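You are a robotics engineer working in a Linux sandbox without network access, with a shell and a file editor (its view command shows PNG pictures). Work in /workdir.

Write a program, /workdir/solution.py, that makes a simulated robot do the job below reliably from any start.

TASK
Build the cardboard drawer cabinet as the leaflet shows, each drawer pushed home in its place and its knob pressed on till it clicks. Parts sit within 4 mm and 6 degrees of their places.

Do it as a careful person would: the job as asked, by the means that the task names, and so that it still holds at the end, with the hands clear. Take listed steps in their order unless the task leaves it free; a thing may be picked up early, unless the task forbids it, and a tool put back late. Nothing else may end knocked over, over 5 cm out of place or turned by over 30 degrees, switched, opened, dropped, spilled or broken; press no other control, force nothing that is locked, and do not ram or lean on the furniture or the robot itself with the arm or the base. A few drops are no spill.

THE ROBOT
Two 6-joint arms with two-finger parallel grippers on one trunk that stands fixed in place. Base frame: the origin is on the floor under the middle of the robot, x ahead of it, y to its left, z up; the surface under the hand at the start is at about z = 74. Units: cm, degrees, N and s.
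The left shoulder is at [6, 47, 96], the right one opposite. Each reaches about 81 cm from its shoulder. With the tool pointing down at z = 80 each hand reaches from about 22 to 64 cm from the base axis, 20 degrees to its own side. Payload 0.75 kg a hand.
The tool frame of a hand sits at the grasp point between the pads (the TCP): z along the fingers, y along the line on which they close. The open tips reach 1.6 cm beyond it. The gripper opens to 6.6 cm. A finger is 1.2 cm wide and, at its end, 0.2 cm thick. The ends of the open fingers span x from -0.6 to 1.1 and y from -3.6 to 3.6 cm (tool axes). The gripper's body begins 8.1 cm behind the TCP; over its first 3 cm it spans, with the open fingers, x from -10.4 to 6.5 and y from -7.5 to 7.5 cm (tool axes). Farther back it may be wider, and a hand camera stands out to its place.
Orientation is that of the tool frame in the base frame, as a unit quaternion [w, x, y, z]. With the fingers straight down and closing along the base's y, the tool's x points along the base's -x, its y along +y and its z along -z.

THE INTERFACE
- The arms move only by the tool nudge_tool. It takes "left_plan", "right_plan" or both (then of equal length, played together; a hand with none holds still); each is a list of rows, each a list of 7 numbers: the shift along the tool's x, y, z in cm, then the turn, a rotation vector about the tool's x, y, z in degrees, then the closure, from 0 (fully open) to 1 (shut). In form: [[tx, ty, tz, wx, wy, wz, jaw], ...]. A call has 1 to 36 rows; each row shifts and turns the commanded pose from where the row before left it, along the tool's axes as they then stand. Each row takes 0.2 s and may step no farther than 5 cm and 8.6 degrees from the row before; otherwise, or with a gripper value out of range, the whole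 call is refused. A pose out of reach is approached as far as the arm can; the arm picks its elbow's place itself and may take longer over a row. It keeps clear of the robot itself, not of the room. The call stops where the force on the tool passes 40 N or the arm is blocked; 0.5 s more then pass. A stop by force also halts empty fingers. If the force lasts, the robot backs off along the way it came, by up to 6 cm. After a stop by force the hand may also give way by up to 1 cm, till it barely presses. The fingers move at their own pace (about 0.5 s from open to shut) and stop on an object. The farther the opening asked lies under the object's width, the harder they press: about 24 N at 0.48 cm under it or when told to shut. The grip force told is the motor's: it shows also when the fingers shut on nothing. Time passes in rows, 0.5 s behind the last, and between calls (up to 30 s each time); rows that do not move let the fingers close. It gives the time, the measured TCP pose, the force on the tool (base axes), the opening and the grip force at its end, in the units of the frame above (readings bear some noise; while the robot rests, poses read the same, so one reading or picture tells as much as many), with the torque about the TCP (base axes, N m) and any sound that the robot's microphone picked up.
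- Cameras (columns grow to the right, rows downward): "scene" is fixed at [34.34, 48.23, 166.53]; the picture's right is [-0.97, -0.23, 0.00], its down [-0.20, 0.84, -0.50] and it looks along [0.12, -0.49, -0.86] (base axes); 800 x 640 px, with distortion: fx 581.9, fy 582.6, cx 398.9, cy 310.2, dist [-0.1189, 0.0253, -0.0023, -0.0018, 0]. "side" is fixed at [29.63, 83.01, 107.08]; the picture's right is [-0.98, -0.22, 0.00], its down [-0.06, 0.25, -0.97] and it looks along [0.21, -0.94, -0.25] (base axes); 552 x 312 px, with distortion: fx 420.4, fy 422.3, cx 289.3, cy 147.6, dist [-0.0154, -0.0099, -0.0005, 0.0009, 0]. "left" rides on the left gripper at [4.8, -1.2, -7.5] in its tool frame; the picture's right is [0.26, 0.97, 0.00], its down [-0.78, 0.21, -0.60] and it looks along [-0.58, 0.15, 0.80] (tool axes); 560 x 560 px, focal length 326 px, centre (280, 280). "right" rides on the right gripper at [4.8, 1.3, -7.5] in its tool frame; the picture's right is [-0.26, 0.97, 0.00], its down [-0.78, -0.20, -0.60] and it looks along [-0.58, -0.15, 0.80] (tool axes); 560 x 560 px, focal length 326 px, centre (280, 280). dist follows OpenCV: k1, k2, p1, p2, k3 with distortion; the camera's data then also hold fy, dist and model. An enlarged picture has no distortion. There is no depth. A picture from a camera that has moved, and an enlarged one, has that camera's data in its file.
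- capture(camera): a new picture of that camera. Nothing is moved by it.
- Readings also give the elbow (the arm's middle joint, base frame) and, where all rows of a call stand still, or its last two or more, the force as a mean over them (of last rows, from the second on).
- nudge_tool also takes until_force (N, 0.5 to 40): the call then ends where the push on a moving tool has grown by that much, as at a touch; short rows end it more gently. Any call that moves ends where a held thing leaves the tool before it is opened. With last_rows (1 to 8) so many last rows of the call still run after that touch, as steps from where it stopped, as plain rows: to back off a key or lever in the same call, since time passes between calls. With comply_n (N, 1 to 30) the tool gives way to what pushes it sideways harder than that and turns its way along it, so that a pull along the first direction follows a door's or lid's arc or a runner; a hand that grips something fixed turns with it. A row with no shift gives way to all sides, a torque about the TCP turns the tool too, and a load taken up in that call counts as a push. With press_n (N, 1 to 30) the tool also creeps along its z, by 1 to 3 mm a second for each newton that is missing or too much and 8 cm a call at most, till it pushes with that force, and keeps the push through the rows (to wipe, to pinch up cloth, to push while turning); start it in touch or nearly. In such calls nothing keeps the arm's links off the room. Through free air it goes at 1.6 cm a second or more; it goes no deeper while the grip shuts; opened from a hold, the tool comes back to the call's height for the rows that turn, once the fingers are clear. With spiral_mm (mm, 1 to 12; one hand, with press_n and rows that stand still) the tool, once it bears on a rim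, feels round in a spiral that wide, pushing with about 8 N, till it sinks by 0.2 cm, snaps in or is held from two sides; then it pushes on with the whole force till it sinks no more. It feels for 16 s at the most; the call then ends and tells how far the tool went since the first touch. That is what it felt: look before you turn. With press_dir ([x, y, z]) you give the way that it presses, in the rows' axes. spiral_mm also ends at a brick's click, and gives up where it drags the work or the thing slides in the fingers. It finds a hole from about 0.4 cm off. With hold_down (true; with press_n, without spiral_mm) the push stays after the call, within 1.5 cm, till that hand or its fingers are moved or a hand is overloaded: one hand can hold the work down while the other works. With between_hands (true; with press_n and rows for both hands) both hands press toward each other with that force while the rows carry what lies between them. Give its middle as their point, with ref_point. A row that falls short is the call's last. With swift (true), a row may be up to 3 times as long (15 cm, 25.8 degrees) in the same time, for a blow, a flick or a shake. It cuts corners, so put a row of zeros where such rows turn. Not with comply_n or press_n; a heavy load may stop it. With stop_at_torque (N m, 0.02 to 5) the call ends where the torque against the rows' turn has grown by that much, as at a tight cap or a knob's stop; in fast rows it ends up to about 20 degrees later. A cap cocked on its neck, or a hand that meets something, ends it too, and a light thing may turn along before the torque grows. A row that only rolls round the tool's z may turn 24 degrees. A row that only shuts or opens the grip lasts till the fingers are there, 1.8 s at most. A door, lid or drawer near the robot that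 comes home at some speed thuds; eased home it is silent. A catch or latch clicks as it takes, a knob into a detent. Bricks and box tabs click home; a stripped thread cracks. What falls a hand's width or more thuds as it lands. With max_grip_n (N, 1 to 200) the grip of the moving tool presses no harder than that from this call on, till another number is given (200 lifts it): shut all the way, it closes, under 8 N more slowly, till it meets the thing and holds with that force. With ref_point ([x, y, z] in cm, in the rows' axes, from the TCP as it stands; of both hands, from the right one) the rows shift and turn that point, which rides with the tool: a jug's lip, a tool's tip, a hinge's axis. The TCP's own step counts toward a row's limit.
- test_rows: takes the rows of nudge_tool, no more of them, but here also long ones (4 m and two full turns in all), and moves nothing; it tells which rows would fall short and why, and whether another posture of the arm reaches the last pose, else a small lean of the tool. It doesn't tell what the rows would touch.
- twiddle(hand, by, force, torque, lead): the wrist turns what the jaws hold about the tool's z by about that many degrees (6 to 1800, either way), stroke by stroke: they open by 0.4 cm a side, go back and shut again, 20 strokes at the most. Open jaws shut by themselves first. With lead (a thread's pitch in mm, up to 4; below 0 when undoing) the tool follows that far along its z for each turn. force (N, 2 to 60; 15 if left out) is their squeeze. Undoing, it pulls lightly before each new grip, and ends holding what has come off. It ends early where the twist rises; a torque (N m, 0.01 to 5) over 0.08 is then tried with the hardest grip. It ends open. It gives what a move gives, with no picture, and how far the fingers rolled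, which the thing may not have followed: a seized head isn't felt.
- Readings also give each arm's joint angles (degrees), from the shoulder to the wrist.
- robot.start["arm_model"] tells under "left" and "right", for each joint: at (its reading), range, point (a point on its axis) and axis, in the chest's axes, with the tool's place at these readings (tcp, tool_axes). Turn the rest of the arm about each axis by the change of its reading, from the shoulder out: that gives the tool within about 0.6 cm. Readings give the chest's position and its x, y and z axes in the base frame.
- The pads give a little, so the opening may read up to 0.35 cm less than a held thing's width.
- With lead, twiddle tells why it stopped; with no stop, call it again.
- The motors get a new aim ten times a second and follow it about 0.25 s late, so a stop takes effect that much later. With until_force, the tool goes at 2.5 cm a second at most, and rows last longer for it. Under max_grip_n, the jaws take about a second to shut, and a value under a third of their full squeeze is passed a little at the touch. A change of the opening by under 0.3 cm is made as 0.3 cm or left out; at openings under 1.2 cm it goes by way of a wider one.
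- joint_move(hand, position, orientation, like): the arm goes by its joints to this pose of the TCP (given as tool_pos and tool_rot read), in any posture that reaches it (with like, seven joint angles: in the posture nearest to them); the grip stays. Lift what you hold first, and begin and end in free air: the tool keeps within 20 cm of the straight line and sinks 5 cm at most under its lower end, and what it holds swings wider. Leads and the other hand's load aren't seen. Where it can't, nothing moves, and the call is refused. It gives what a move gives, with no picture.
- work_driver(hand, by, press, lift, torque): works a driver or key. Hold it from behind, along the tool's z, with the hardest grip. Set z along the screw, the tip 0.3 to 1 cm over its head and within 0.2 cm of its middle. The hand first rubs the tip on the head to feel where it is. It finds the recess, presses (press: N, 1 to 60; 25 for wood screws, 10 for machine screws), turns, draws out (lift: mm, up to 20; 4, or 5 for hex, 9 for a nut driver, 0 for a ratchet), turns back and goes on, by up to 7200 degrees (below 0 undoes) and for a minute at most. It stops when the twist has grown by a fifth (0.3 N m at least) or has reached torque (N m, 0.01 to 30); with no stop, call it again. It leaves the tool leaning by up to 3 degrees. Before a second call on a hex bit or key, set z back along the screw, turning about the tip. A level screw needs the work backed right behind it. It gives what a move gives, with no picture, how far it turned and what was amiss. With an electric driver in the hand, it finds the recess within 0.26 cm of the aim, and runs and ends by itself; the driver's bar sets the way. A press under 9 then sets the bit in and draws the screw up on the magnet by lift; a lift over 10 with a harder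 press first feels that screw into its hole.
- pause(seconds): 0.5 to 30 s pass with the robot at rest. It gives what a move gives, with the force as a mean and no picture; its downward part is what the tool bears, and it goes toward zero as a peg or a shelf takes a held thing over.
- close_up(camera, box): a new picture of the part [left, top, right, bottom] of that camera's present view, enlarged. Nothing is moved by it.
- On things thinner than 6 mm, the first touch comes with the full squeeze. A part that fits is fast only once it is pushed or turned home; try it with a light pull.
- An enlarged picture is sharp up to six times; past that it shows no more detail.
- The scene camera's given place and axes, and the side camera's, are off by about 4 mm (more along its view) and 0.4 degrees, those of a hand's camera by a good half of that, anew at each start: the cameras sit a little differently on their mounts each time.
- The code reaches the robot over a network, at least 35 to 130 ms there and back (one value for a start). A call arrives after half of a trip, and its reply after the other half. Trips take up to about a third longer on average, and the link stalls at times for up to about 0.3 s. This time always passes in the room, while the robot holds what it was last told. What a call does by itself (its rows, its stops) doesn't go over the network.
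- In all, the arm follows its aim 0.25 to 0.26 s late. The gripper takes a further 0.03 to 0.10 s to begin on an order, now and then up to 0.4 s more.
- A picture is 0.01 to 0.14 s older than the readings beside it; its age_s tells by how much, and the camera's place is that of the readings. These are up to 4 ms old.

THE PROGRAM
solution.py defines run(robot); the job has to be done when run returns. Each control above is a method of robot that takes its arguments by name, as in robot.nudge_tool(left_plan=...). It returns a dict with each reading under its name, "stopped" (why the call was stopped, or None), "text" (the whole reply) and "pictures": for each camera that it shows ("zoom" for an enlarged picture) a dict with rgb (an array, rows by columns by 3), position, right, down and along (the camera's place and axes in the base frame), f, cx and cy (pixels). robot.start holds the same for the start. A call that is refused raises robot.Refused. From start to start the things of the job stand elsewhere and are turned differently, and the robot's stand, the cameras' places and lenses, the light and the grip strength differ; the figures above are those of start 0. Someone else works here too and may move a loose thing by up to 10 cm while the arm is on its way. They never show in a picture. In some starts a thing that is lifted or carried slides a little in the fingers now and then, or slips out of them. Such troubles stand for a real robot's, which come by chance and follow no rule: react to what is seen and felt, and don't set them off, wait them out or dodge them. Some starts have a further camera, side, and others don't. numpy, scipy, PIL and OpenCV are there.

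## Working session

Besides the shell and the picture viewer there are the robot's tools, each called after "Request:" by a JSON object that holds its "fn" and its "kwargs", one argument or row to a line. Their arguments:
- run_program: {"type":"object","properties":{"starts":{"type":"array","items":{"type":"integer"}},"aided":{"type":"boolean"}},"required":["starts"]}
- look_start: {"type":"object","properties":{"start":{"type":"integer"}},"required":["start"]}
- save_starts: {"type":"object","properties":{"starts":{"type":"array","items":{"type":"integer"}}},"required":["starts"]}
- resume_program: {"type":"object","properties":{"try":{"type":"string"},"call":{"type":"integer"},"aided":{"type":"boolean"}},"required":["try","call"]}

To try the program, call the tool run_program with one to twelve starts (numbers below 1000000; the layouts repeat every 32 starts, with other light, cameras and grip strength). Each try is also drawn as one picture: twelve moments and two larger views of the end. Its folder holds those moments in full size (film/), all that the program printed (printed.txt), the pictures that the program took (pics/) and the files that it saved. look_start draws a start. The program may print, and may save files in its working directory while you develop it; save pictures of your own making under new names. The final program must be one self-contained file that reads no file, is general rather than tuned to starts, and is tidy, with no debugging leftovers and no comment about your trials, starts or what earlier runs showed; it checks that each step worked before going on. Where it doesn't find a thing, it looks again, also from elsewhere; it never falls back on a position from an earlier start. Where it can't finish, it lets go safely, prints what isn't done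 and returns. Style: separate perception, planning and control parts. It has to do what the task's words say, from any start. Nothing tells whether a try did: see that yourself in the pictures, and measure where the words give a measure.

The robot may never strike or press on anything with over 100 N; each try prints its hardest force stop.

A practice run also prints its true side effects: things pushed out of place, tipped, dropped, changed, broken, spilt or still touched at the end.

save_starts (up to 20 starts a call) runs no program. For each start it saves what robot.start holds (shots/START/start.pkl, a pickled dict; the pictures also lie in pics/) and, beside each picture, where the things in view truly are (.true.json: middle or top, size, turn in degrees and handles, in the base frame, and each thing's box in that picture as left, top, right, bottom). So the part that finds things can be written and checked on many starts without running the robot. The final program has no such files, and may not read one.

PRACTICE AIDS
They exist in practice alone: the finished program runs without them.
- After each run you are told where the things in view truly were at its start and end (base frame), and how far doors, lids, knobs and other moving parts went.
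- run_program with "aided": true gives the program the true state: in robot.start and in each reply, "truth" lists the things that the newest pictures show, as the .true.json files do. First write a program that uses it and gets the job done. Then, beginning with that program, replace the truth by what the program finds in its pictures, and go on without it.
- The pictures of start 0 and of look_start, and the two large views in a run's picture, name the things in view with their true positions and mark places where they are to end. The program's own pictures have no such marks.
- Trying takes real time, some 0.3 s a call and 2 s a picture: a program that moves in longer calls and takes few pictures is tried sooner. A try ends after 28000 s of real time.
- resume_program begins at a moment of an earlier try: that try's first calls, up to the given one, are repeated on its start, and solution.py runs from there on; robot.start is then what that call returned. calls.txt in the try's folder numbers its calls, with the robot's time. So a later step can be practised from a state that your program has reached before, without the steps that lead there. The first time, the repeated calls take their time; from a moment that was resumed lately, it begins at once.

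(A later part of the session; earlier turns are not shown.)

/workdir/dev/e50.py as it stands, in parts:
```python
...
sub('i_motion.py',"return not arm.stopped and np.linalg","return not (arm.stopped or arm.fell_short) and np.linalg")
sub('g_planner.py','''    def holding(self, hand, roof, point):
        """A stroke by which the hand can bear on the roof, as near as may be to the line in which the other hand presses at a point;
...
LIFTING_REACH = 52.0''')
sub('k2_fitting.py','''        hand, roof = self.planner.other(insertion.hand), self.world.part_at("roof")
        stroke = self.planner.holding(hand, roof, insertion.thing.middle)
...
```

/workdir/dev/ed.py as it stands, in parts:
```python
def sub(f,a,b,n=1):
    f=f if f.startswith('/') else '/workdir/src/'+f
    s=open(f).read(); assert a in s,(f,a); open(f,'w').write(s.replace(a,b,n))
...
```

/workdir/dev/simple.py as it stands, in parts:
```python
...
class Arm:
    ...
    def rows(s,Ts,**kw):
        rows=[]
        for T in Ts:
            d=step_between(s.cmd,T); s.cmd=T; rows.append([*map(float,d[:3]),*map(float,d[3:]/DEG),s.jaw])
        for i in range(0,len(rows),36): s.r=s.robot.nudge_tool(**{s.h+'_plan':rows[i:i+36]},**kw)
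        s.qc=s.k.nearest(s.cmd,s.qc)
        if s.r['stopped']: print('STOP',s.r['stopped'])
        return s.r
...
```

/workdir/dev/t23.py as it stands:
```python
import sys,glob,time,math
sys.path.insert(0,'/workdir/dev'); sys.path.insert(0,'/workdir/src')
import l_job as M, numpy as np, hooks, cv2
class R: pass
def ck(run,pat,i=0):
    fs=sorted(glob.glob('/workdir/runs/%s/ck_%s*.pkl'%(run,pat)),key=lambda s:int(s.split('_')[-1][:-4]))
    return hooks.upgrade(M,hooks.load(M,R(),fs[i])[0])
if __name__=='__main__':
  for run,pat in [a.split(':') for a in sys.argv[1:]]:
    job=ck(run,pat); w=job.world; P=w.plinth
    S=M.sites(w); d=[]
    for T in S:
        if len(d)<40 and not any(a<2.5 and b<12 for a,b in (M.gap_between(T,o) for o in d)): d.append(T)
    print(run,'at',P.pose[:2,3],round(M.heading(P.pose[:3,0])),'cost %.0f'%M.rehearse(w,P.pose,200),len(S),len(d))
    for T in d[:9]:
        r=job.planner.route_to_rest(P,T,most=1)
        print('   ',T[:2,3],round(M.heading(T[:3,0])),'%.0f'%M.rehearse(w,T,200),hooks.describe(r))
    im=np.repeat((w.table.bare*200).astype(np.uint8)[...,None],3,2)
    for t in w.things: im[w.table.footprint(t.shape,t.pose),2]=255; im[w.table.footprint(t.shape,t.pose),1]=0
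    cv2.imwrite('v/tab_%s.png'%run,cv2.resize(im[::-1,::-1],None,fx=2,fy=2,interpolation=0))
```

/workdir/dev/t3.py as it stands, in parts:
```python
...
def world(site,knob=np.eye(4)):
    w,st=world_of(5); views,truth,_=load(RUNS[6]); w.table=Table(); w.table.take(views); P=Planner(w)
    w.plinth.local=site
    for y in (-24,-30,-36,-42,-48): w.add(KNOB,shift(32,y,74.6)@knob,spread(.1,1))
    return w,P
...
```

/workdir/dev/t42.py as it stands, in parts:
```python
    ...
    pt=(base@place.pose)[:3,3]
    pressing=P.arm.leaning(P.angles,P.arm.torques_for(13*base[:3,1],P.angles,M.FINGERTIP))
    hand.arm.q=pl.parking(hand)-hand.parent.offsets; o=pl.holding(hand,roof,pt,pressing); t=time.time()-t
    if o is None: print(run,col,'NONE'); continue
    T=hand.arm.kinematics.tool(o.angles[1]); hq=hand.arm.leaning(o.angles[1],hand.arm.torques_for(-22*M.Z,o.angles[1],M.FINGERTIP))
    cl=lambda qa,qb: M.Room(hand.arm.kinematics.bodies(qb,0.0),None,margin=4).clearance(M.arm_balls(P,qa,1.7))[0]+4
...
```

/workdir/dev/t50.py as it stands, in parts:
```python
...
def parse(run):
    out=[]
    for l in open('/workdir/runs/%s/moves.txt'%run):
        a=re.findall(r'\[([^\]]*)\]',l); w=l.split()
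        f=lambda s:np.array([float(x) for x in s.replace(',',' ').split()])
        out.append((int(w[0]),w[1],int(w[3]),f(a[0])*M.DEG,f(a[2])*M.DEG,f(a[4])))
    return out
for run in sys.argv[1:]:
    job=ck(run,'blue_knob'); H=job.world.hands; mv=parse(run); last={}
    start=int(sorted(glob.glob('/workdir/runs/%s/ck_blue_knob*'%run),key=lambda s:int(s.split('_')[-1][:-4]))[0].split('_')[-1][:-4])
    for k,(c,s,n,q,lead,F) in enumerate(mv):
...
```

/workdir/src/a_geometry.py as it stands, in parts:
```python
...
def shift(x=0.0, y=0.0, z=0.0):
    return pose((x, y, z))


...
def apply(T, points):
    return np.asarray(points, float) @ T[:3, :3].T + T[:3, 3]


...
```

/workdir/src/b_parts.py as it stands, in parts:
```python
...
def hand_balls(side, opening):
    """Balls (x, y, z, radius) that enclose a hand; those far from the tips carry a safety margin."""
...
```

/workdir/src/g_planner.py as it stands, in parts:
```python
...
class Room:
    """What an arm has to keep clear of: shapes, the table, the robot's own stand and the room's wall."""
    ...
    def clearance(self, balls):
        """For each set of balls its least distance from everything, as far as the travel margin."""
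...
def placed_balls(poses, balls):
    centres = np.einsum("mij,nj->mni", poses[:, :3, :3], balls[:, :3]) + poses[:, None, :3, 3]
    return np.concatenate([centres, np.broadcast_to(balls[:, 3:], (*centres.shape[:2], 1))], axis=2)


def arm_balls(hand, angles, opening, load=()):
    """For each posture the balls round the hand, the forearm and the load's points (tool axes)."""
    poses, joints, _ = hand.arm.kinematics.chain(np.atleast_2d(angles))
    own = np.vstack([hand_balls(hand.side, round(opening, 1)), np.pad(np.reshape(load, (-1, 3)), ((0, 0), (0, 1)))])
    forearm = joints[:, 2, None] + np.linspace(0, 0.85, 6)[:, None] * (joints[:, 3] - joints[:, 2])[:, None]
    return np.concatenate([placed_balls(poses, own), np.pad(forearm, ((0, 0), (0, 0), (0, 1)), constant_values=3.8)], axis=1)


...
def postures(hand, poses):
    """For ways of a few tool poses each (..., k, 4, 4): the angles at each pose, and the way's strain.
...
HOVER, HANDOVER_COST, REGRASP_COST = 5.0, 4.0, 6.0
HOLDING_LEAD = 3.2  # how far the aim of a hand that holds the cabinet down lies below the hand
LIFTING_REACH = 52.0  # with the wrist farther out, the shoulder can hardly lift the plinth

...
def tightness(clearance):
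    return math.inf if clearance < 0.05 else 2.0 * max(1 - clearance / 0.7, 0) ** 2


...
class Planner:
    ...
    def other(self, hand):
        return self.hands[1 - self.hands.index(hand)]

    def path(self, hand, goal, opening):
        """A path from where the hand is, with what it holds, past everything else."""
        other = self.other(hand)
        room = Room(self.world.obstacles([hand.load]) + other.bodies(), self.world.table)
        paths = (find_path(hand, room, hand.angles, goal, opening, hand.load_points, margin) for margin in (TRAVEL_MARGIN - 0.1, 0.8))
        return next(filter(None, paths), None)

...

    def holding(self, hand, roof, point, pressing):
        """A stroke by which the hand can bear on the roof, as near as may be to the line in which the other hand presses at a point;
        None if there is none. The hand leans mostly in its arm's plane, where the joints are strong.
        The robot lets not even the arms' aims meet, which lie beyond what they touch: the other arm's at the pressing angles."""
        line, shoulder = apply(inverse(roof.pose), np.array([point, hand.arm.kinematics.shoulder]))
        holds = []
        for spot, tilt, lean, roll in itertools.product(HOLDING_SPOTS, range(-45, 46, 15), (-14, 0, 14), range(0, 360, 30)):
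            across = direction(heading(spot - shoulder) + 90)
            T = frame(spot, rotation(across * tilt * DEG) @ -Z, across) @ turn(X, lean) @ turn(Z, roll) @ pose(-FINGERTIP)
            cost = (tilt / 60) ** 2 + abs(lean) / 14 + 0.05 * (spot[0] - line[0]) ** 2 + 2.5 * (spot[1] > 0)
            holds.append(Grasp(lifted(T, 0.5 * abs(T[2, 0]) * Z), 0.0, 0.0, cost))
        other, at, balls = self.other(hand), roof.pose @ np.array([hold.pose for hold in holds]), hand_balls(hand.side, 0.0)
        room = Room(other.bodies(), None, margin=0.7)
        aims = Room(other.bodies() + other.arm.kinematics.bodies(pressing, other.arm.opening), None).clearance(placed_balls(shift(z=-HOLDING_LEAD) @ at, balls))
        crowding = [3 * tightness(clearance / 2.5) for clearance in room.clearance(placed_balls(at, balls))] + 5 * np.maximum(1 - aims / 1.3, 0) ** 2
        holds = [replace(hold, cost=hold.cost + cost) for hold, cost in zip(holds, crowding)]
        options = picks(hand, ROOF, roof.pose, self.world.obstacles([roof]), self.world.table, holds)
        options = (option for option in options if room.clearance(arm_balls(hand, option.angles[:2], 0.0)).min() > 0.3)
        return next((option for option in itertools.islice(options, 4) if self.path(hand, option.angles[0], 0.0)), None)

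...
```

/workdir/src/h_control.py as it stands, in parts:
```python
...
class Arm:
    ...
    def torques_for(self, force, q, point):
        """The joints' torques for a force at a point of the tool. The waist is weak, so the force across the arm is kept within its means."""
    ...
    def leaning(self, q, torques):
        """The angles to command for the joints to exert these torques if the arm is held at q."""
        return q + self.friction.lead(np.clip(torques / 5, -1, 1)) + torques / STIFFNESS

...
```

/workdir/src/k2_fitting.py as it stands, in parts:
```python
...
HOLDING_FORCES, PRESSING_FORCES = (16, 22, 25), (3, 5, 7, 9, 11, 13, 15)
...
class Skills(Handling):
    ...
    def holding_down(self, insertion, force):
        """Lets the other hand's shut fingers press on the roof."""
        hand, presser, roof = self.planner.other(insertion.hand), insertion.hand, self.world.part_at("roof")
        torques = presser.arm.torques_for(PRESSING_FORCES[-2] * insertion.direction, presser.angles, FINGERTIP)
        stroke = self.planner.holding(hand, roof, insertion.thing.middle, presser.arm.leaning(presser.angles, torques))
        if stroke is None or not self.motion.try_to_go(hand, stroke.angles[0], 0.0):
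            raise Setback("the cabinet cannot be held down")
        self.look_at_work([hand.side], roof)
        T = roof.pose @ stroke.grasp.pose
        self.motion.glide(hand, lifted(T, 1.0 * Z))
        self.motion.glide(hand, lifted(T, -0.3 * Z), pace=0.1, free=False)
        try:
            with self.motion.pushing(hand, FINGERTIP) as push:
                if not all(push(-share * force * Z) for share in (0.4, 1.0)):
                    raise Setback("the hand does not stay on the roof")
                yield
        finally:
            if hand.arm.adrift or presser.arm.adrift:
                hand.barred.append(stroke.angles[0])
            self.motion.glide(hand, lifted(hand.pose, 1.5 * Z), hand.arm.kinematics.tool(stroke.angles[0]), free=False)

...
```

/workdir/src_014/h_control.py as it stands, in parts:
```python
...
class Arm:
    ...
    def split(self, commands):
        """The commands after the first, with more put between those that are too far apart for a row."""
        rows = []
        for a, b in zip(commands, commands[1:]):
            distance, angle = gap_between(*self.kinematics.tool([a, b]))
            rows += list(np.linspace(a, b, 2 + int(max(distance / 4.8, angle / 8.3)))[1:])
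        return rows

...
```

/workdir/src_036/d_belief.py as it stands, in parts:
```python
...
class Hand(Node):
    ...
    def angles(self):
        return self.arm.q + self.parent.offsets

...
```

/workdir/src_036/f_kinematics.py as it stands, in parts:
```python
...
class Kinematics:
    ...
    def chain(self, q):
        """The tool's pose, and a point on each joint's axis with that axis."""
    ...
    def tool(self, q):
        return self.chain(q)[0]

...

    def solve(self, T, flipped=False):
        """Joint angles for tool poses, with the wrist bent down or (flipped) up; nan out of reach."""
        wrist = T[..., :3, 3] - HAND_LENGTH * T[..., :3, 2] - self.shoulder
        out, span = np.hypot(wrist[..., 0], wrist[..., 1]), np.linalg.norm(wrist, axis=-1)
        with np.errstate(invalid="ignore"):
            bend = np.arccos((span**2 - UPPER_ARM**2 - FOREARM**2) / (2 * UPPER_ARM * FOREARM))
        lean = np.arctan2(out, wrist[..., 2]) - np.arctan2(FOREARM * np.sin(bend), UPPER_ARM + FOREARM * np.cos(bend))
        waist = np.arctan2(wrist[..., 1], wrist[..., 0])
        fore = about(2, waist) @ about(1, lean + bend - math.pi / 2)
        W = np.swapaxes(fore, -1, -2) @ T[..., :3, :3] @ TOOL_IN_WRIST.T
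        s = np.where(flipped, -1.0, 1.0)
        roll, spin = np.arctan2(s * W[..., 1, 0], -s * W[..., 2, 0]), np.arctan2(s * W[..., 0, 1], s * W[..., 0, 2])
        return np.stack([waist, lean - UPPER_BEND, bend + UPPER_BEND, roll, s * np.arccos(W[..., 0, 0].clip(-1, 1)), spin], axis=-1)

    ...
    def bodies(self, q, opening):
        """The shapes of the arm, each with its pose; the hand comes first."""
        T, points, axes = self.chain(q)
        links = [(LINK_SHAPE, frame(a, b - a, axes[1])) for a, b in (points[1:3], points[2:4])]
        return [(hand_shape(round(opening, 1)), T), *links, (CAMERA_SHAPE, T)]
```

```bash
cd /workdir; python - <<'EOF'
import sys; sys.path.insert(0,'dev')
from ed import *
sub('f_kinematics.py','''    def solve(self, T, flipped=False):''','''    def torques(self, q, force):
        """What the joints have to exert for a force at the tool."""
        T, points, axes = self.chain(q)
        return (axes * np.cross(T[..., None, :3, 3] - points, force)).sum(-1)

    def solve(self, T, flipped=False):''')
sub('g_planner.py','''HOLDING_LEAD = 3.2  # how far the aim of a hand that holds the cabinet down lies below the hand
''','')
sub('g_planner.py','''    def holding(self, hand, roof, point, pressing):
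        """A stroke by which the hand can bear on the roof, as near as may be to the line in which the other hand presses at a point;
        None if there is none. The hand leans mostly in its arm's plane, where the joints are strong.
        The robot lets not even the arms' aims meet, which lie beyond what they touch: the other arm's at the pressing angles."""
''','''    def holding(self, hand, roof, force, point, pressing):
        """A stroke by which the hand can bear on the roof with a force, as near as may be to the line in which the other hand presses
        at a point; None if there is none. The hand leans mostly in its arm's plane, where the joints are strong.
        The robot does not let even the arms' aims meet, which lie beyond what they touch; the other arm's are the pressing angles."""
''')
sub('g_planner.py','''        aims = Room(other.bodies() + other.arm.kinematics.bodies(pressing, other.arm.opening), None).clearance(placed_balls(shift(z=-HOLDING_LEAD) @ at, balls))
        crowding = [3 * tightness(clearance / 2.5) for clearance in room.clearance(placed_balls(at, balls))] + 5 * np.maximum(1 - aims / 1.3, 0) ** 2
''','''        angles, kinematics = np.nan_to_num(postures(hand, at[:, None])[0][:, 0]), hand.arm.kinematics
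        aims = placed_balls(kinematics.tool(hand.arm.leaning(angles, kinematics.torques(angles, -force * Z))), balls)
        apart = Room(other.bodies() + other.arm.kinematics.bodies(pressing, other.arm.opening), None).clearance(aims)
        crowding = [3 * tightness(clearance / 2.5) for clearance in room.clearance(placed_balls(at, balls))] + 3 * np.maximum(0.7 - apart, 0) ** 2
''')
sub('k2_fitting.py',"self.planner.holding(hand, roof, insertion.thing.middle,","self.planner.holding(hand, roof, force, insertion.thing.middle,")
sub('k2_fitting.py',"torques_for(PRESSING_FORCES[-2] * insertion.direction","torques_for(0.7 * force * insertion.direction")
EOF
cd dev; sed -i 's/pl.holding(hand,roof,pt,pressing)/pl.holding(hand,roof,16,pt,pressing)/; s/torques_for(13\*/torques_for(11.2*/; s/torques_for(-22\*/torques_for(-16*/' t42.py
(OMP_NUM_THREADS=1 python t42.py 036_start9 036_start10 036_start44 036_start24 036_start27 > /tmp/a.txt 2>&1 &); OMP_NUM_THREADS=1 python t42.py 036_start25 036_start47 036_start48 031_start5 036_start49 034_start9 034_start13; sleep 3; cat /tmp/a.txt
```

```text
start25 blue right line -5.0 spot [-6.4 -3.6  0.8] tilt 30 cost 0.4 act 3.2 cmd 1.5 0.9s lead [-1.   0.7 -3.1]
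start47 blue left line -4.8 spot [-3.2 -3.6  0.8] tilt 30 cost 0.5 act 4.2 cmd 0.8 0.9s lead [-1.2 -1.4 -4.5]
start47 green right line 4.7 spot [-3.2 -3.6  0.8] tilt 20 cost 4.5 act 2.3 cmd 0.5 1.0s lead [-0.6  1.3 -4. ]
start47 red right line -6.0 spot [-6.4  2.8  0.9] tilt 31 cost 5.6 act 4.3 cmd -0.1 0.9s lead [-0.9  1.3 -4.5]
start48 blue left line -4.9 spot [-3.2 -3.6  0.8] tilt 30 cost 0.6 act 4.1 cmd 0.1 0.9s lead [-1.7 -1.2 -4.3]
start48 green right line 4.8 spot [ 3.2 -3.6  0.8] tilt 30 cost 0.5 act 4.1 cmd 0.7 0.9s lead [-1.4  1.  -4.1]
start48 red left line -6.5 spot [-3.2 -3.6  0.7] tilt 15 cost 1.4 act 2.3 cmd 0.5 0.9s lead [-0.5 -1.  -2.9]
start48 yellow right line 0.1 spot [-3.2 -3.6  0.7] tilt 15 cost 1.3 act 2.6 cmd 0.1 0.9s lead [-1.5  0.7 -3. ]
start48 white right line 6.6 spot [ 3.2 -3.6  0.8] tilt 33 cost 2.1 act 3.1 cmd 0.7 0.9s lead [-1.2  1.5 -4. ]
_start5 blue left line -4.8 spot [-3.2 -3.6  0.8] tilt 20 cost 1.5 act 3.6 cmd -0.2 1.0s lead [-0.6 -0.9 -2.7]
_start5 green right line 4.7 spot [-3.2 -3.6  0.8] tilt 21 cost 5.0 act 1.7 cmd -1.4 1.0s lead [-0.2  1.1 -2.8]
start49 blue right line -4.7 spot [-6.4 -3.6  0.7] tilt 15 cost 0.4 act 4.7 cmd 0.0 1.0s lead [-0.9  0.6 -3. ]
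start49 green right line 5.0 spot [ 3.2 -3.6  1. ] tilt 45 cost 0.8 act 3.5 cmd 1.3 0.9s lead [-0.6  1.2 -4.2]
start49 red right line -6.3 spot [-8.8 -3.6  0.7] tilt 15 cost 0.6 act 2.5 cmd 0.5 0.9s lead [-0.7  0.7 -2.5]
start49 yellow right line -0.0 spot [-3.2 -3.6  0.8] tilt 33 cost 1.9 act 2.9 cmd 0.6 0.9s lead [-0.5  1.  -3.3]
start49 white right line 6.3 spot [ 3.2 -3.6  1. ] tilt 47 cost 2.2 act 2.7 cmd 1.1 0.9s lead [-0.5  1.1 -3.8]
_start9 blue left line -5.0 spot [-3.2 -3.6  0.8] tilt 30 cost 0.6 act 4.0 cmd 0.6 0.9s lead [-0.7 -1.  -3.5]
_start9 green left line 4.5 spot [ 6.4 -3.6  0.7] tilt 15 cost 0.4 act 4.2 cmd -1.1 0.9s lead [-0.8 -1.  -2.3]
start13 blue left line -4.8 spot [-3.2 -3.6  0.7] tilt 15 cost 0.3 act 4.6 cmd 1.1 0.9s lead [-0.8 -0.9 -2.9]
start13 green right line 4.9 spot [ 0.  -3.6  0.8] tilt 33 cost 2.5 act 4.0 cmd 0.6 1.0s lead [-0.3  1.  -2.7]
start13 red left line -6.4 spot [-3.2 -3.6  0.6] tilt 15 cost 0.8 act 2.2 cmd 0.0 0.9s lead [-0.7 -0.8 -2.8]
start13 yellow right line 0.1 spot [-3.2 -3.6  0.8] tilt 21 cost 1.8 act 3.1 cmd 0.7 0.9s lead [-0.5  1.3 -3. ]
start13 white right line 6.6 spot [ 3.2 -3.6  0.8] tilt 33 cost 2.9 act 3.0 cmd 0.7 0.9s lead [-0.3  1.4 -3.7]
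_start9 blue left line -4.7 spot [-3.2 -3.6  0.8] tilt 30 cost 0.5 act 4.0 cmd 0.7 0.9s lead [-0.7 -1.7 -3.5]
_start9 green right line 4.9 spot [ 3.2 -3.6  0.8] tilt 30 cost 0.5 act 3.8 cmd 0.7 0.9s lead [-0.9  1.5 -4.1]
_start9 red left line -6.0 spot [-3.2 -3.6  0.6] tilt 15 cost 1.6 act 2.2 cmd -1.1 0.9s lead [-0.4 -1.  -2.7]
_start9 yellow right line 0.0 spot [-3.2 -3.6  0.7] tilt 15 cost 1.1 act 2.1 cmd -0.1 0.9s lead [-0.6  0.8 -2.6]
_start9 white right line 6.5 spot [ 3.2 -3.6  0.8] tilt 33 cost 1.9 act 3.0 cmd 1.1 0.9s lead [-0.6  1.3 -3.4]
start10 blue left line -4.8 spot [-3.2 -3.6  0.7] tilt 15 cost 0.3 act 4.3 cmd 1.3 0.9s lead [-1.3 -0.6 -3.2]
start10 green right line 4.6 spot [ 0.  -3.6  0.9] tilt 33 cost 2.4 act 3.9 cmd 1.6 0.9s lead [-0.6  1.1 -3.4]
start10 red right line -6.4 spot [-8.8 -3.6  0.8] tilt 21 cost 1.8 act 2.3 cmd 0.0 0.9s lead [-0.3  1.  -2.5]
start10 yellow right line -0.0 spot [-3.2 -3.6  0.7] tilt 15 cost 1.8 act 2.7 cmd 0.2 0.8s lead [-0.4  0.7 -2.5]
start10 white right line 6.3 spot [ 3.2 -3.6  0.8] tilt 33 cost 2.1 act 3.1 cmd 1.0 0.8s lead [-0.4  1.1 -3.4]
start44 blue left line -4.8 spot [-3.2 -3.6  0.7] tilt 15 cost 0.3 act 4.5 cmd 2.4 0.8s lead [-0.6 -1.1 -3.4]
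start44 green right line 4.8 spot [ 0.  -3.6  0.8] tilt 33 cost 2.4 act 4.0 cmd 0.9 0.9s lead [-0.8  1.9 -4.8]
start44 red left line -6.1 spot [-3.2 -3.6  0.6] tilt 15 cost 0.7 act 1.9 cmd 0.4 0.9s lead [-1.  -0.9 -3.4]
start44 yellow right line 0.1 spot [-3.2 -3.6  0.7] tilt 15 cost 1.5 act 2.6 cmd 0.6 0.9s lead [-0.7  1.2 -3.5]
start44 white right line 6.5 spot [ 0.  -3.6  0.7] tilt 15 cost 2.7 act 4.2 cmd 1.1 0.9s lead [-0.8  1.3 -3.9]
start24 blue right line -4.8 spot [-8.8 -3.6  1. ] tilt 47 cost 3.3 act 2.3 cmd -1.2 0.8s lead [-1.7  1.8 -4.3]
start24 green left line 4.9 spot [ 6.4 -3.6  0.6] tilt 0 cost 0.1 act 3.9 cmd 0.1 0.9s lead [-0.4 -0.6 -1.7]
start24 red left line -6.5 spot [-3.2 -3.6  0.6] tilt 15 cost 0.9 act 1.6 cmd 0.3 0.9s lead [-0.6 -1.  -2.6]
start24 yellow right line -0.1 spot [-3.2 -3.6  0.6] tilt 21 cost 2.6 act 3.4 cmd 0.9 0.9s lead [-0.6  1.6 -4.6]
start24 white right line 6.4 spot [ 0.  -3.6  0.8] tilt 33 cost 3.3 act 4.4 cmd 1.7 0.9s lead [-0.8  1.7 -4.5]
start27 blue left line -4.8 spot [-3.2 -3.6  0.7] tilt 15 cost 0.3 act 4.8 cmd 2.2 1.0s lead [-0.5 -1.  -3.5]
start27 green right line 4.7 spot [ 0.  -3.6  0.9] tilt 33 cost 2.4 act 3.7 cmd 0.9 1.0s lead [-0.6  1.4 -4.2]
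start27 red left line -6.4 spot [-3.2 -3.6  0.6] tilt 15 cost 0.8 act 2.3 cmd 1.2 0.8s lead [-0.6 -1.  -3.8]
start27 yellow right line 0.0 spot [-3.2 -3.6  0.8] tilt 21 cost 1.7 act 2.7 cmd 0.6 1.0s lead [-0.8  1.6 -4.5]
start27 white right line 6.6 spot [ 0.  -3.6  0.6] tilt 15 cost 2.5 act 3.8 cmd -0.8 0.9s lead [-1.1  1.3 -4.3]
```

```bash
cd /workdir/dev; cat > t53.py <<'EOF'
from t23 import *
import re
def parse(run):
    out=[]
    for l in open('/workdir/runs/%s/moves.txt'%run):
        a=re.findall(r'\[([^\]]*)\]',l); w=l.split()
        f=lambda s:np.array([float(x) for x in s.replace(',',' ').split()])
        out.append((int(w[0]),w[1],int(w[3]),f(a[0])*M.DEG,f(a[2])*M.DEG,f(a[4])))
    return out
for run in sys.argv[1:]:
    job=ck(run,'blue_knob'); H=job.world.hands; mv=parse(run); last={}; rows=[]; key=None
    start=int(sorted(glob.glob('/workdir/runs/%s/ck_blue_knob*'%run),key=lambda s:int(s.split('_')[-1][:-4]))[0].split('_')[-1][:-4])
    for k,(c,s,n,q,lead,F) in enumerate(mv):
        o='left' if s=='right' else 'right'
        if c>start and n==4 and o in last and last[o][2]==4 and last[o][5][2]>14 and c-last[o][0]<9 and mv[k+1][1]==s:
            _,_,_,qo,lo,Fo=last[o]
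            A=M.Room(H[o].arm.kinematics.bodies(qo+lo,0.0),None,margin=4).clearance(M.arm_balls(H[s],q+lead,1.7))[0]+4
            B=M.Room(H[s].arm.kinematics.bodies(q+lead,1.7),None,margin=4).clearance(M.arm_balls(H[o],qo+lo,0.0))[0]+4
            if key!=last[o][0]: key=last[o][0]; print('\n',run[-7:],c,end=' ')
            print('%.1f/%.1f(%.0f)'%(A,B,np.hypot(*F[:2])),end=' ')
        last[s]=(c,s,n,q,lead,F)
EOF
OMP_NUM_THREADS=1 python t53.py 036_start9 036_start10 036_start24 036_start27 036_start44 036_start48 036_start49 034_start9 031_start5 036_start25 036_start47 2>&1 | cut -c1-150 | awk 'NR<52' ; grep -n "would meet" ../runs/034_start9/log.txt | cut -c1-200; grep -n -m3 "would meet" ../runs/031_start5/log.txt | cut -c1-200
```

```text
 _start9 1085 -1.0/-1.4(5) -1.3/-1.5(7) -1.6/-2.1(8) 
 _start9 1185 -2.7/-2.5(4) -2.6/-2.6(5) 
 _start9 1306 -0.7/-1.4(4) -1.1/-0.9(4) -1.3/-1.1(6) -1.3/-1.0(8) -1.0/-0.7(9) 
 _start9 1394 0.6/0.1(2) 0.7/-0.3(4) 0.4/-0.4(5) -0.2/-0.2(6) 
 _start9 1459 0.9/0.1(2) 1.0/-0.2(3) 1.1/0.0(4) 1.0/0.4(4) 0.7/0.5(6) 0.1/0.3(7) 
 start10 955 -0.8/-0.8(3) -1.3/-1.3(5) -1.2/-1.3(9) -1.1/-1.0(7) 
 start10 1007 -1.2/-1.0(2) -1.5/-1.0(4) -1.3/-0.8(6) -1.1/-0.6(8) 
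 start10 1064 -0.3/-0.4(3) -0.5/-0.6(3) -0.3/-0.6(4) -0.8/-0.6(8) -1.4/-0.6(10) 
 start10 1124 -0.2/-0.0(4) -0.5/-0.4(6) -0.7/-0.6(6) -0.8/-0.8(7) 
 start10 1181 0.2/1.3(4) 0.0/1.2(5) -0.1/1.1(7) -0.3/1.1(8) 
 start24 1020 -0.1/-0.9(3) -0.7/-0.4(3) -1.2/-0.1(7) -0.7/0.3(7) 
 start24 1074 -1.9/-1.3(3) -1.8/-1.5(6) -1.7/-1.8(8) 
 start24 1131 0.1/-0.6(5) -0.2/-0.5(4) -0.8/-1.2(7) -1.4/-1.9(7) 
 start24 1205 0.6/0.8(3) 0.5/0.8(6) -0.1/0.6(7) 
 start24 1316 -1.4/-0.7(3) -2.0/-1.1(6) -1.7/-1.5(7) -2.0/-1.8(6) -1.6/-1.5(8) 
 start27 997 0.4/0.2(4) 
 start27 1070 1.9/1.0(3) 1.6/0.5(4) 
 start27 1150 -1.6/-1.1(3) -1.6/-1.7(6) 
 start27 1205 -2.4/-2.5(7) -2.8/-2.3(6) -2.6/-2.1(8) -2.5/-1.9(9) -2.4/-1.8(9) -2.2/-1.6(12) 
 start27 1264 -2.5/-2.3(4) -2.7/-2.6(5) -3.0/-2.7(5) -3.2/-2.8(8) -3.3/-3.0(10) 
 start44 1184 0.4/0.3(3) 0.3/-0.4(5) 0.1/-0.5(8) 
 start44 1242 -0.8/-0.8(4) -0.7/-0.6(5) -0.6/-0.4(5) -0.5/-0.2(7) -0.5/0.1(7) 
 start44 1315 -0.3/-1.2(5) -0.5/-0.8(6) -0.7/-1.0(9) -1.0/-0.9(8) -1.2/-0.9(8) 
 start44 1367 -1.1/-1.4(6) -1.0/-1.0(4) -1.1/-1.0(6) -1.3/-1.3(8) -1.4/-1.5(10) 
 start44 1423 0.1/0.7(1) -0.4/0.9(4) -0.6/0.7(6) -0.6/0.0(6) -0.8/-0.5(8) 
 start48 1026 0.4/0.0(4) 0.2/-0.5(6) -0.1/-0.1(6) -0.4/0.2(8) 
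 start48 1134 -0.5/-2.4(3) -0.4/-2.2(6) -0.5/-1.7(6) 
 start48 1188 -2.0/-1.5(4) -1.8/-1.5(5) -1.6/-1.4(7) -1.4/-1.0(8) -1.1/-0.9(8) -0.9/-1.1(12) 
 start48 1282 -0.3/-2.1(3) -0.9/-1.8(7) -1.0/-1.5(6) -0.8/-1.2(7) -0.7/-0.9(9) 
 start48 1336 -0.9/-0.8(2) -0.7/-0.8(6) -0.5/-0.5(6) -0.3/-0.1(7) 
 start49 1206 -1.8/-1.2(4) -1.9/-1.4(7) -1.8/-1.8(6) 
 start49 1259 -0.1/-0.5(3) 0.0/-0.4(5) 0.3/-0.1(6) 
 start49 1357 -0.6/-0.6(3) -0.7/-0.6(5) -0.6/-0.9(7) -0.4/-0.5(7) 
 start49 1410 0.3/0.3(2) 0.4/0.4(3) 0.2/0.1(5) -0.2/-0.3(7) -0.7/-0.4(7) -1.0/-0.3(7) 
 start49 1461 1.4/1.7(4) 1.1/1.9(1) 1.1/2.1(4) 1.3/2.2(5) 1.2/2.4(7) 1.1/2.5(7) 
 _start9 1088 -0.9/-1.2(4) -1.5/-1.8(5) -1.8/-2.1(9) -2.0/-2.5(8) 
 _start9 1145 2.7/1.7(6) 2.6/1.4(5) 2.5/1.7(6) 2.4/2.0(7) 2.7/2.4(6) 3.2/2.0(6) 3.3/1.6(7) 
 _start9 1188 1.0/0.1(1) 1.2/0.1(2) 1.4/0.4(3) 1.5/0.7(5) 1.6/0.8(6) 1.7/0.4(4) 1.9/-0.0(6) 
 _start9 1238 2.4/0.7(1) 2.5/0.4(2) 2.5/-0.0(2) 2.3/0.0(5) 2.1/0.3(7) 1.9/0.3(7) 1.6/-0.0(6) 
 _start5 1044 -0.9/-0.6(4) -1.1/-1.0(5) -1.4/-1.5(5) 
 _start5 1182 1.3/0.3(1) 1.1/0.5(2) 0.9/0.2(1) 0.8/-0.0(3) 0.6/-0.3(4) 
 _start5 1311 1.3/-0.1(2) 1.1/0.2(2) 0.9/0.3(1) 0.7/-0.0(1) 
 start25 998 -0.1/-0.1(4) -0.8/-0.4(5) -1.5/-0.9(6) -2.2/-0.9(5) -1.9/-1.0(5) -1.9/-1.1(5) -2.0/-1.4(5) 
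 start25 1087 -0.5/-0.1(4) -0.8/-0.6(2) -1.4/-1.2(3) -1.3/-1.3(3) -0.5/-0.4(3) -0.6/-0.4(3) -0.6/-0.4(3) 
 start25 1112 0.5/0.8(6) 0.5/0.8(6) 0.5/0.8(6) 0.4/0.8(5) 0.4/0.8(6) 0.4/0.8(6) 0.4/0.9(5) 
 start47 998 -0.9/-0.3(4) -0.7/-0.7(5) -0.6/-0.5(6) 
 start47 1100 -3.6/-3.8(3) -3.5/-4.1(6) -3.5/-4.4(7) 
 start47 1203 -1.2/-1.2(2) -1.0/-1.9(3) -0.9/-1.7(4) -0.8/-1.2(6) -1.6/-1.8(7) -2.4/-1.7(9) -2.9/-1.7(10) 
 start47 1228 -2.0/-1.8(2) -1.9/-2.5(4) -1.7/-2.2(6) -1.5/-1.7(7) -1.8/-2.2(8) -2.6/-1.9(10) -3.1/-2.2(12) 
 start47 1283 -0.9/-0.5(1) -0.9/-0.3(3) -1.6/-1.0(5) -2.5/-1.8(5) -2.3/-2.4(8) -2.2/-2.3(9) -2.2/-2.2(10) 
3634:   t=1845 left   left hand out of reach, approached as far as the arm can: row 1 (row 1: the arm would meet the other arm; short by 3.1 cm and 4.0 degrees)
3635:   t=1846 left   left hand out of reach, approached as far as the arm can: row 1 (row 1: the arm would meet the other arm; short by 1.0 cm and 0.0 degrees)
1794:   t=886 right   right hand out of reach, approached as far as the arm can: row 17 (row 17: the arm would meet the robot's body; short by 0.7 cm and 7.0 degrees)
1795:   t=887 right   right hand out of reach, approached as far as the arm can: row 2 (row 2: the arm would meet the robot's body; short by 0.5 cm and 5.0 degrees)
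1801:   t=888 right   right hand out of reach, approached as far as the arm can: row 2 (row 2: the arm would meet the robot's body; short by 0.5 cm and 5.0 degrees)
```

```bash
cd /workdir/dev; python - <<'EOF'
s=open('t53.py').read()
s=s.replace("            print('%.1f/%.1f(%.0f)'%(A,B,np.hypot(*F[:2])),end=' ')","""            Ta,Tb=H[o].arm.kinematics.tool(qo+lo),H[s].arm.kinematics.tool(q+lead); zs=np.linspace(-20,1.5,44)
            Pa,Pb=[M.apply(T,zs[:,None]*M.Z) for T in (Ta,Tb)]; D=np.linalg.norm(Pa[:,None]-Pb,axis=2); i,j=np.unravel_index(D.argmin(),D.shape)
            body=D[:25,:25].min(); fb=min(D[25:,:25].min(),D[:25,25:].min())
            print('%.1f@%.0f,%.0f|%.1f|%.1f'%(D.min(),zs[i],zs[j],fb,body),end='  ')""")
open('t54.py','w').write(s)
EOF
OMP_NUM_THREADS=1 python t54.py 036_start9 036_start10 036_start24 036_start27 036_start44 036_start48 036_start49 036_start25 036_start47 2>&1 | awk '{n=NF; if ($1 ~ /start(25|47)/) print; else print $1,$2,$(n)}' | cut -c1-190 | awk 'NR<42'
```

```text
  
_start9 1085 1.7@2,-1|6.2|8.2
_start9 1185 4.7@2,-0|8.9|12.8
_start9 1306 3.0@-2,0|6.1|9.3
_start9 1394 4.2@-1,2|7.9|11.5
_start9 1459 5.3@0,2|9.4|12.1
start10 955 4.4@2,-2|7.9|12.9
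start10 1007 7.2@2,-1|10.0|13.6
start10 1064 2.9@0,-0|7.6|9.9
start10 1124 1.0@-0,0|7.0|9.0
start10 1181 10.4@1,-0|12.4|13.8
start24 1020 3.6@2,-1|8.1|12.6
start24 1074 5.8@2,-1|9.1|13.5
start24 1131 4.9@-2,0|8.1|10.6
start24 1205 4.5@-0,0|8.4|10.8
start24 1316 8.5@-0,0|10.5|11.2
start27 997 5.4@2,-1|8.9|12.5
start27 1070 6.3@2,-2|8.7|13.2
start27 1150 6.6@0,1|9.9|11.0
start27 1205 6.0@-2,-4|7.3|8.8
start27 1264 9.7@1,-4|10.6|13.2
start44 1184 5.3@2,-2|8.4|11.8
start44 1242 7.9@2,-2|9.5|12.9
start44 1315 3.6@0,-2|6.9|9.4
start44 1367 3.4@-2,-2|6.1|7.8
start44 1423 9.0@-1,-2|10.5|11.7
start48 1026 5.4@2,-3|7.4|12.2
start48 1134 6.8@2,-4|8.1|13.5
start48 1188 5.4@0,-4|6.7|9.7
start48 1282 7.1@-0,-3|8.4|9.9
start48 1336 11.7@2,2|14.4|15.1
start49 1206 6.7@2,-3|8.5|12.8
start49 1259 4.2@2,0|8.9|12.5
start49 1357 3.2@0,-0|7.7|9.9
start49 1410 4.3@2,1|9.5|11.9
start49 1461 6.5@2,2|11.4|15.0
 start25 998 5.8@2,-2|8.2|11.0  5.5@2,-2|7.8|10.8  5.4@2,-3|7.4|10.6  5.4@2,-3|7.1|10.4  5.5@2,-4|7.0|10.3  5.7@2,-4|6.8|10.3  5.9@2,-4|6.8|10.2  
 start25 1087 5.6@2,-3|7.4|10.9  5.3@2,-4|7.0|10.6  5.2@2,-4|6.6|10.4  5.2@2,-4|6.4|10.2  5.4@2,-2|7.5|10.7  5.3@2,-2|7.4|10.7  5.3@2,-2|7.4|10.7  
 start25 1112 8.4@2,-4|9.2|13.2  8.4@2,-4|9.2|13.2  8.4@2,-4|9.2|13.2  8.4@2,-4|9.1|13.1  8.4@2,-4|9.1|13.1  8.4@2,-4|9.1|13.1  8.4@2,-4|9.2|13.1  
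 start47 998 4.9@2,-2|7.8|10.2  4.8@2,-2|7.4|9.9  5.0@2,-0|8.4|10.5  
 start47 1100 4.3@2,0|8.8|11.8  4.2@2,-0|8.3|11.5  4.1@2,-1|7.8|11.2  
```

```bash
cd /workdir/dev; python - <<'EOF'
s=open('t53.py').read()
s=s.replace("bodies(qo+lo,0.0),None,margin=4).clearance(M.arm_balls(H[s],q+lead,1.7))","bodies(qo,0.0),None,margin=4).clearance(M.arm_balls(H[s],q+lead,1.7))")
s=s.replace("B=M.Room(H[s].arm.kinematics.bodies(q+lead,1.7),None,margin=4).clearance(M.arm_balls(H[o],qo+lo,0.0))[0]+4","B=M.Room(H[s].arm.kinematics.bodies(q+lead,1.7),None,margin=4).clearance(M.arm_balls(H[o],qo,0.0))[0]+4; C=M.Room(H[s].arm.kinematics.bodies(q,1.7),None,margin=4).clearance(M.arm_balls(H[o],qo+lo,0.0))[0]+4")
s=s.replace("print('\\n',run[-7:],c,end=' ')","print('\\n',run[-7:],c,'holder %.1f'%C,end=' ')")
open('t54.py','w').write(s)
EOF
OMP_NUM_THREADS=1 python t54.py 036_start9 036_start10 036_start24 036_start27 036_start44 036_start48 036_start49 036_start25 036_start47 2>&1 | awk '{n=NF; if ($1 ~ /start(25|47)/) print; else printf "%s %s h%s %s; ", substr($1,6),$2,$4,$(n)}' | cut -c1-1500 | awk 'NR<7'
```

```text
  h ; t9 1085 h0.7 -1.5/-0.8(8); t9 1185 h-0.2 -0.7/-0.9(5); t9 1306 h1.1 -0.6/-0.6(9); t9 1394 h1.9 0.6/0.8(6); t9 1459 h1.7 0.7/1.0(7); 10 955 h0.2 1.2/0.2(7); 10 1007 h0.4 1.2/0.8(8); 10 1064 h1.0 0.1/-0.0(10); 10 1124 h1.1 -0.6/-0.1(7); 10 1181 h1.3 -0.3/0.8(8); 24 1020 h1.2 1.3/0.2(7); 24 1074 h1.0 0.5/0.6(8); 24 1131 h0.9 -0.4/-0.7(7); 24 1205 h1.8 0.3/1.3(7); 24 1316 h-0.7 -1.9/-1.2(8); 27 997 h1.2 0.4/1.9(4); 27 1070 h2.0 2.1/1.4(4); 27 1150 h-0.6 -1.3/-0.4(6); 27 1205 h-1.3 -0.0/0.1(12); 27 1264 h-1.1 0.0/-0.1(10); 44 1184 h1.5 -0.0/0.7(8); 44 1242 h-1.1 1.2/-0.4(7); 44 1315 h0.3 0.0/0.2(8); 44 1367 h-0.5 -0.3/-0.5(10); 44 1423 h1.0 -1.0/-0.1(8); 48 1026 h1.4 0.3/1.0(8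); 48 1134 h-0.1 -0.8/-0.7(6); 48 1188 h0.4 -0.7/0.2(12); 48 1282 h-0.4 -0.1/-0.3(9); 48 1336 h-0.5 0.4/-0.2(7); 49 1206 h0.6 -1.2/-0.9(6); 49 1259 h1.0 1.1/1.3(6); 49 1357 h0.7 0.4/0.4(7); 49 1410 h0.8 0.6/0.9(7); 49 1461 h2.4 2.6/3.3(7);  start25 998 holder 0.5 0.7/0.9(4) 0.4/0.7(5) 0.2/0.5(6) 0.0/0.6(5) -0.2/0.6(5) -0.1/0.2(5) -0.6/-0.2(5) 
 start25 1087 holder 0.3 0.2/0.8(4) -0.1/0.7(2) -0.2/0.6(3) -0.0/0.7(3) 0.2/0.6(3) 0.1/0.6(3) 0.1/0.6(3) 
 start25 1112 holder 1.6 0.6/0.7(6) 0.6/0.7(6) 0.6/0.7(6) 0.6/0.6(5) 0.6/0.6(6) 0.6/0.6(6) 0.6/0.7(5) 
 start47 998 holder 0.1 0.8/0.5(4) 0.6/0.3(5) 1.2/1.1(6) 
 start47 1100 holder -1.7 -0.8/-1.1(3) -1.2/-1.3(6) -1.4/-1.6(7) 
 start47 1203 holder 0.4 -0.9/-0.1(2) -0.7/0.1(3) -0.5/0.3(4) -0.4/0.5(6) -0.3/0.2(7) -0.3/0.1(9) -0.5/0.1(10) 
```

```bash
cd /workdir/dev; python - <<'EOF'
s=open('t53.py').read()
s=s.replace("            print('%.1f/%.1f(%.0f)'%(A,B,np.hypot(*F[:2])),end=' ')","""            Ta,Tb=H[o].arm.kinematics.tool(qo+lo),H[s].arm.kinematics.tool(q+lead)
            parts={'fing':(0,0,-2),'bar':None,'cam':(5,0,-8.3),'motor':(-8,0,-11.5),'wrist':(0,0,-17)}
            def pts(T,k): return M.apply(T,np.array([(0,y,-9.5) for y in np.linspace(-7,7,8)]) if k=='bar' else np.array([(0,0,z) for z in (1,-1,-3,-5)]) if k=='fing' else np.array([parts[k]],float))
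            d={a[0]+b[0]:np.linalg.norm(pts(Ta,a)[:,None]-pts(Tb,b),axis=2).min() for a in parts for b in parts}
            rows.append(d); ALL.append((run,key,c,d))""")
s=s.replace("print('\\n',run[-7:],c,end=' ')","pass").replace("for run in sys.argv","ALL=[]\nfor run in sys.argv")
s+='''
good=[d for r,k,c,d in ALL if r[-2:] not in('25','47')]
print('good min',{k:round(min(d[k] for d in good),1) for k in good[0]})
for r,k,c,d in ALL:
    if r[-2:] in('25','47') and c in(1000,1001,999,1090,1089): print(r,c,{k:round(v,1) for k,v in d.items() if v<min(g[k] for g in good)+0.7})
'''
open('t54.py','w').write(s)
EOF
OMP_NUM_THREADS=1 python t54.py 036_start9 036_start10 036_start24 036_start27 036_start44 036_start48 036_start49 036_start25 036_start47 2>&1 | sed 's/np.float64//g'
```

```text
good min {'ff': (1.3), 'fb': (4.6), 'fc': (3.1), 'fm': (6.0), 'fw': (13.1), 'bf': (6.4), 'bb': (1.7), 'bc': (3.0), 'bm': (2.8), 'bw': (8.0), 'cf': (5.3), 'cb': (2.5), 'cc': (4.1), 'cm': (5.0), 'cw': (10.5), 'mf': (9.4), 'mb': (4.7), 'mc': (3.5), 'mm': (3.3), 'mw': (8.2), 'wf': (14.1), 'wb': (9.6), 'wc': (10.7), 'wm': (9.2), 'ww': (14.9)}
036_start25 999 {'fw': (13.0), 'bw': (6.5)}
036_start25 1000 {'fw': (12.6), 'bw': (6.1), 'ww': (15.6)}
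036_start25 1001 {'fw': (12.2), 'bw': (5.7), 'ww': (15.4)}
036_start25 1089 {'fw': (11.7), 'bw': (6.0), 'ww': (15.5)}
036_start25 1090 {'fb': (5.0), 'fw': (11.3), 'bw': (5.7), 'ww': (15.4)}
036_start47 999 {'fw': (13.0), 'bw': (6.3), 'ww': (15.2)}
036_start47 1000 {'bw': (7.7)}
```

```bash
cd /workdir/dev; python - <<'EOF'
s=open('t53.py').read()
s=s.replace("            print('%.1f/%.1f(%.0f)'%(A,B,np.hypot(*F[:2])),end=' ')","""            Ta,Tb=H[o].arm.kinematics.tool(qo+lo),H[s].arm.kinematics.tool(q+lead)
            def d(T,side,op,U,z):
                b=M.hand_balls(side,op); b=b[b[:,2]>-12.5]; return (np.linalg.norm(M.apply(T,b[:,:3])-M.apply(U,z*M.Z),axis=1)-b[:,3]).min()
            ALL.append((run,key,c,np.array([[d(Ta,o,0.0,Tb,z) for z in (-13,-15,-17,-20,-23)],[d(Tb,s,1.7,Ta,z) for z in (-13,-15,-17,-20,-23)]])))""")
s=s.replace("print('\\n',run[-7:],c,end=' ')","pass").replace("for run in sys.argv","ALL=[]\nfor run in sys.argv")
s+='''
good={}
for r,k,c,d in ALL:
    if r[-2:] not in('25','47'): good[r,k]=np.minimum(good.get((r,k),99),d)
G=np.sort(np.array(list(good.values())),axis=0)
for g in G[:4]: print('good',g[0].round(1),g[1].round(1))
for r,k,c,d in ALL:
    if r[-2:] in('25','47') and c in(998,1000,1001,999,1090,1089,1088): print(r,c,d[0].round(1),d[1].round(1))
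'''
open('t54.py','w').write(s)
EOF
OMP_NUM_THREADS=1 python t54.py 036_start9 036_start10 036_start24 036_start27 036_start44 036_start48 036_start49 036_start25 036_start47 2>&1
```

```text
good [3.6 3.9 4.4 6.1 8.4] [4.3 4.9 5.6 7.3 9.6]
good [3.9 4.  4.9 7.  9.5] [ 4.7  5.6  6.7  8.7 11.2]
good [ 4.6  5.3  6.4  8.5 10.8] [ 5.   5.9  7.4  9.6 11.7]
good [ 5.9  6.3  7.1  8.8 10.9] [ 5.1  6.1  7.6  9.7 12.3]
036_start25 998 [4.6 4.4 4.8 6.3 8.5] [ 8.5 10.2 11.9 14.7 17.5]
036_start25 999 [4.4 4.1 4.4 5.9 8. ] [ 8.2  9.9 11.7 14.5 17.4]
036_start25 1000 [4.3 3.9 4.1 5.4 7.5] [ 8.1  9.9 11.7 14.6 17.5]
036_start25 1001 [4.3 3.7 3.8 5.  7.1] [ 7.9  9.7 11.6 14.5 17.4]
036_start25 1088 [4.7 4.1 4.1 5.2 7.2] [ 8.8 10.6 12.5 15.3 18.2]
036_start25 1089 [4.6 3.9 3.8 4.7 6.6] [ 8.7 10.6 12.5 15.3 18.3]
036_start25 1090 [4.6 3.8 3.5 4.3 6.2] [ 8.6 10.5 12.4 15.4 18.3]
036_start47 998 [3.8 3.9 4.6 6.5 8.8] [ 8.5 10.2 12.  14.8 17.6]
036_start47 999 [3.5 3.5 4.1 5.9 8.2] [ 8.7 10.3 12.1 14.9 17.7]
036_start47 1000 [4.2 4.5 5.3 7.2 9.6] [ 8.2  9.9 11.7 14.5 17.3]
```

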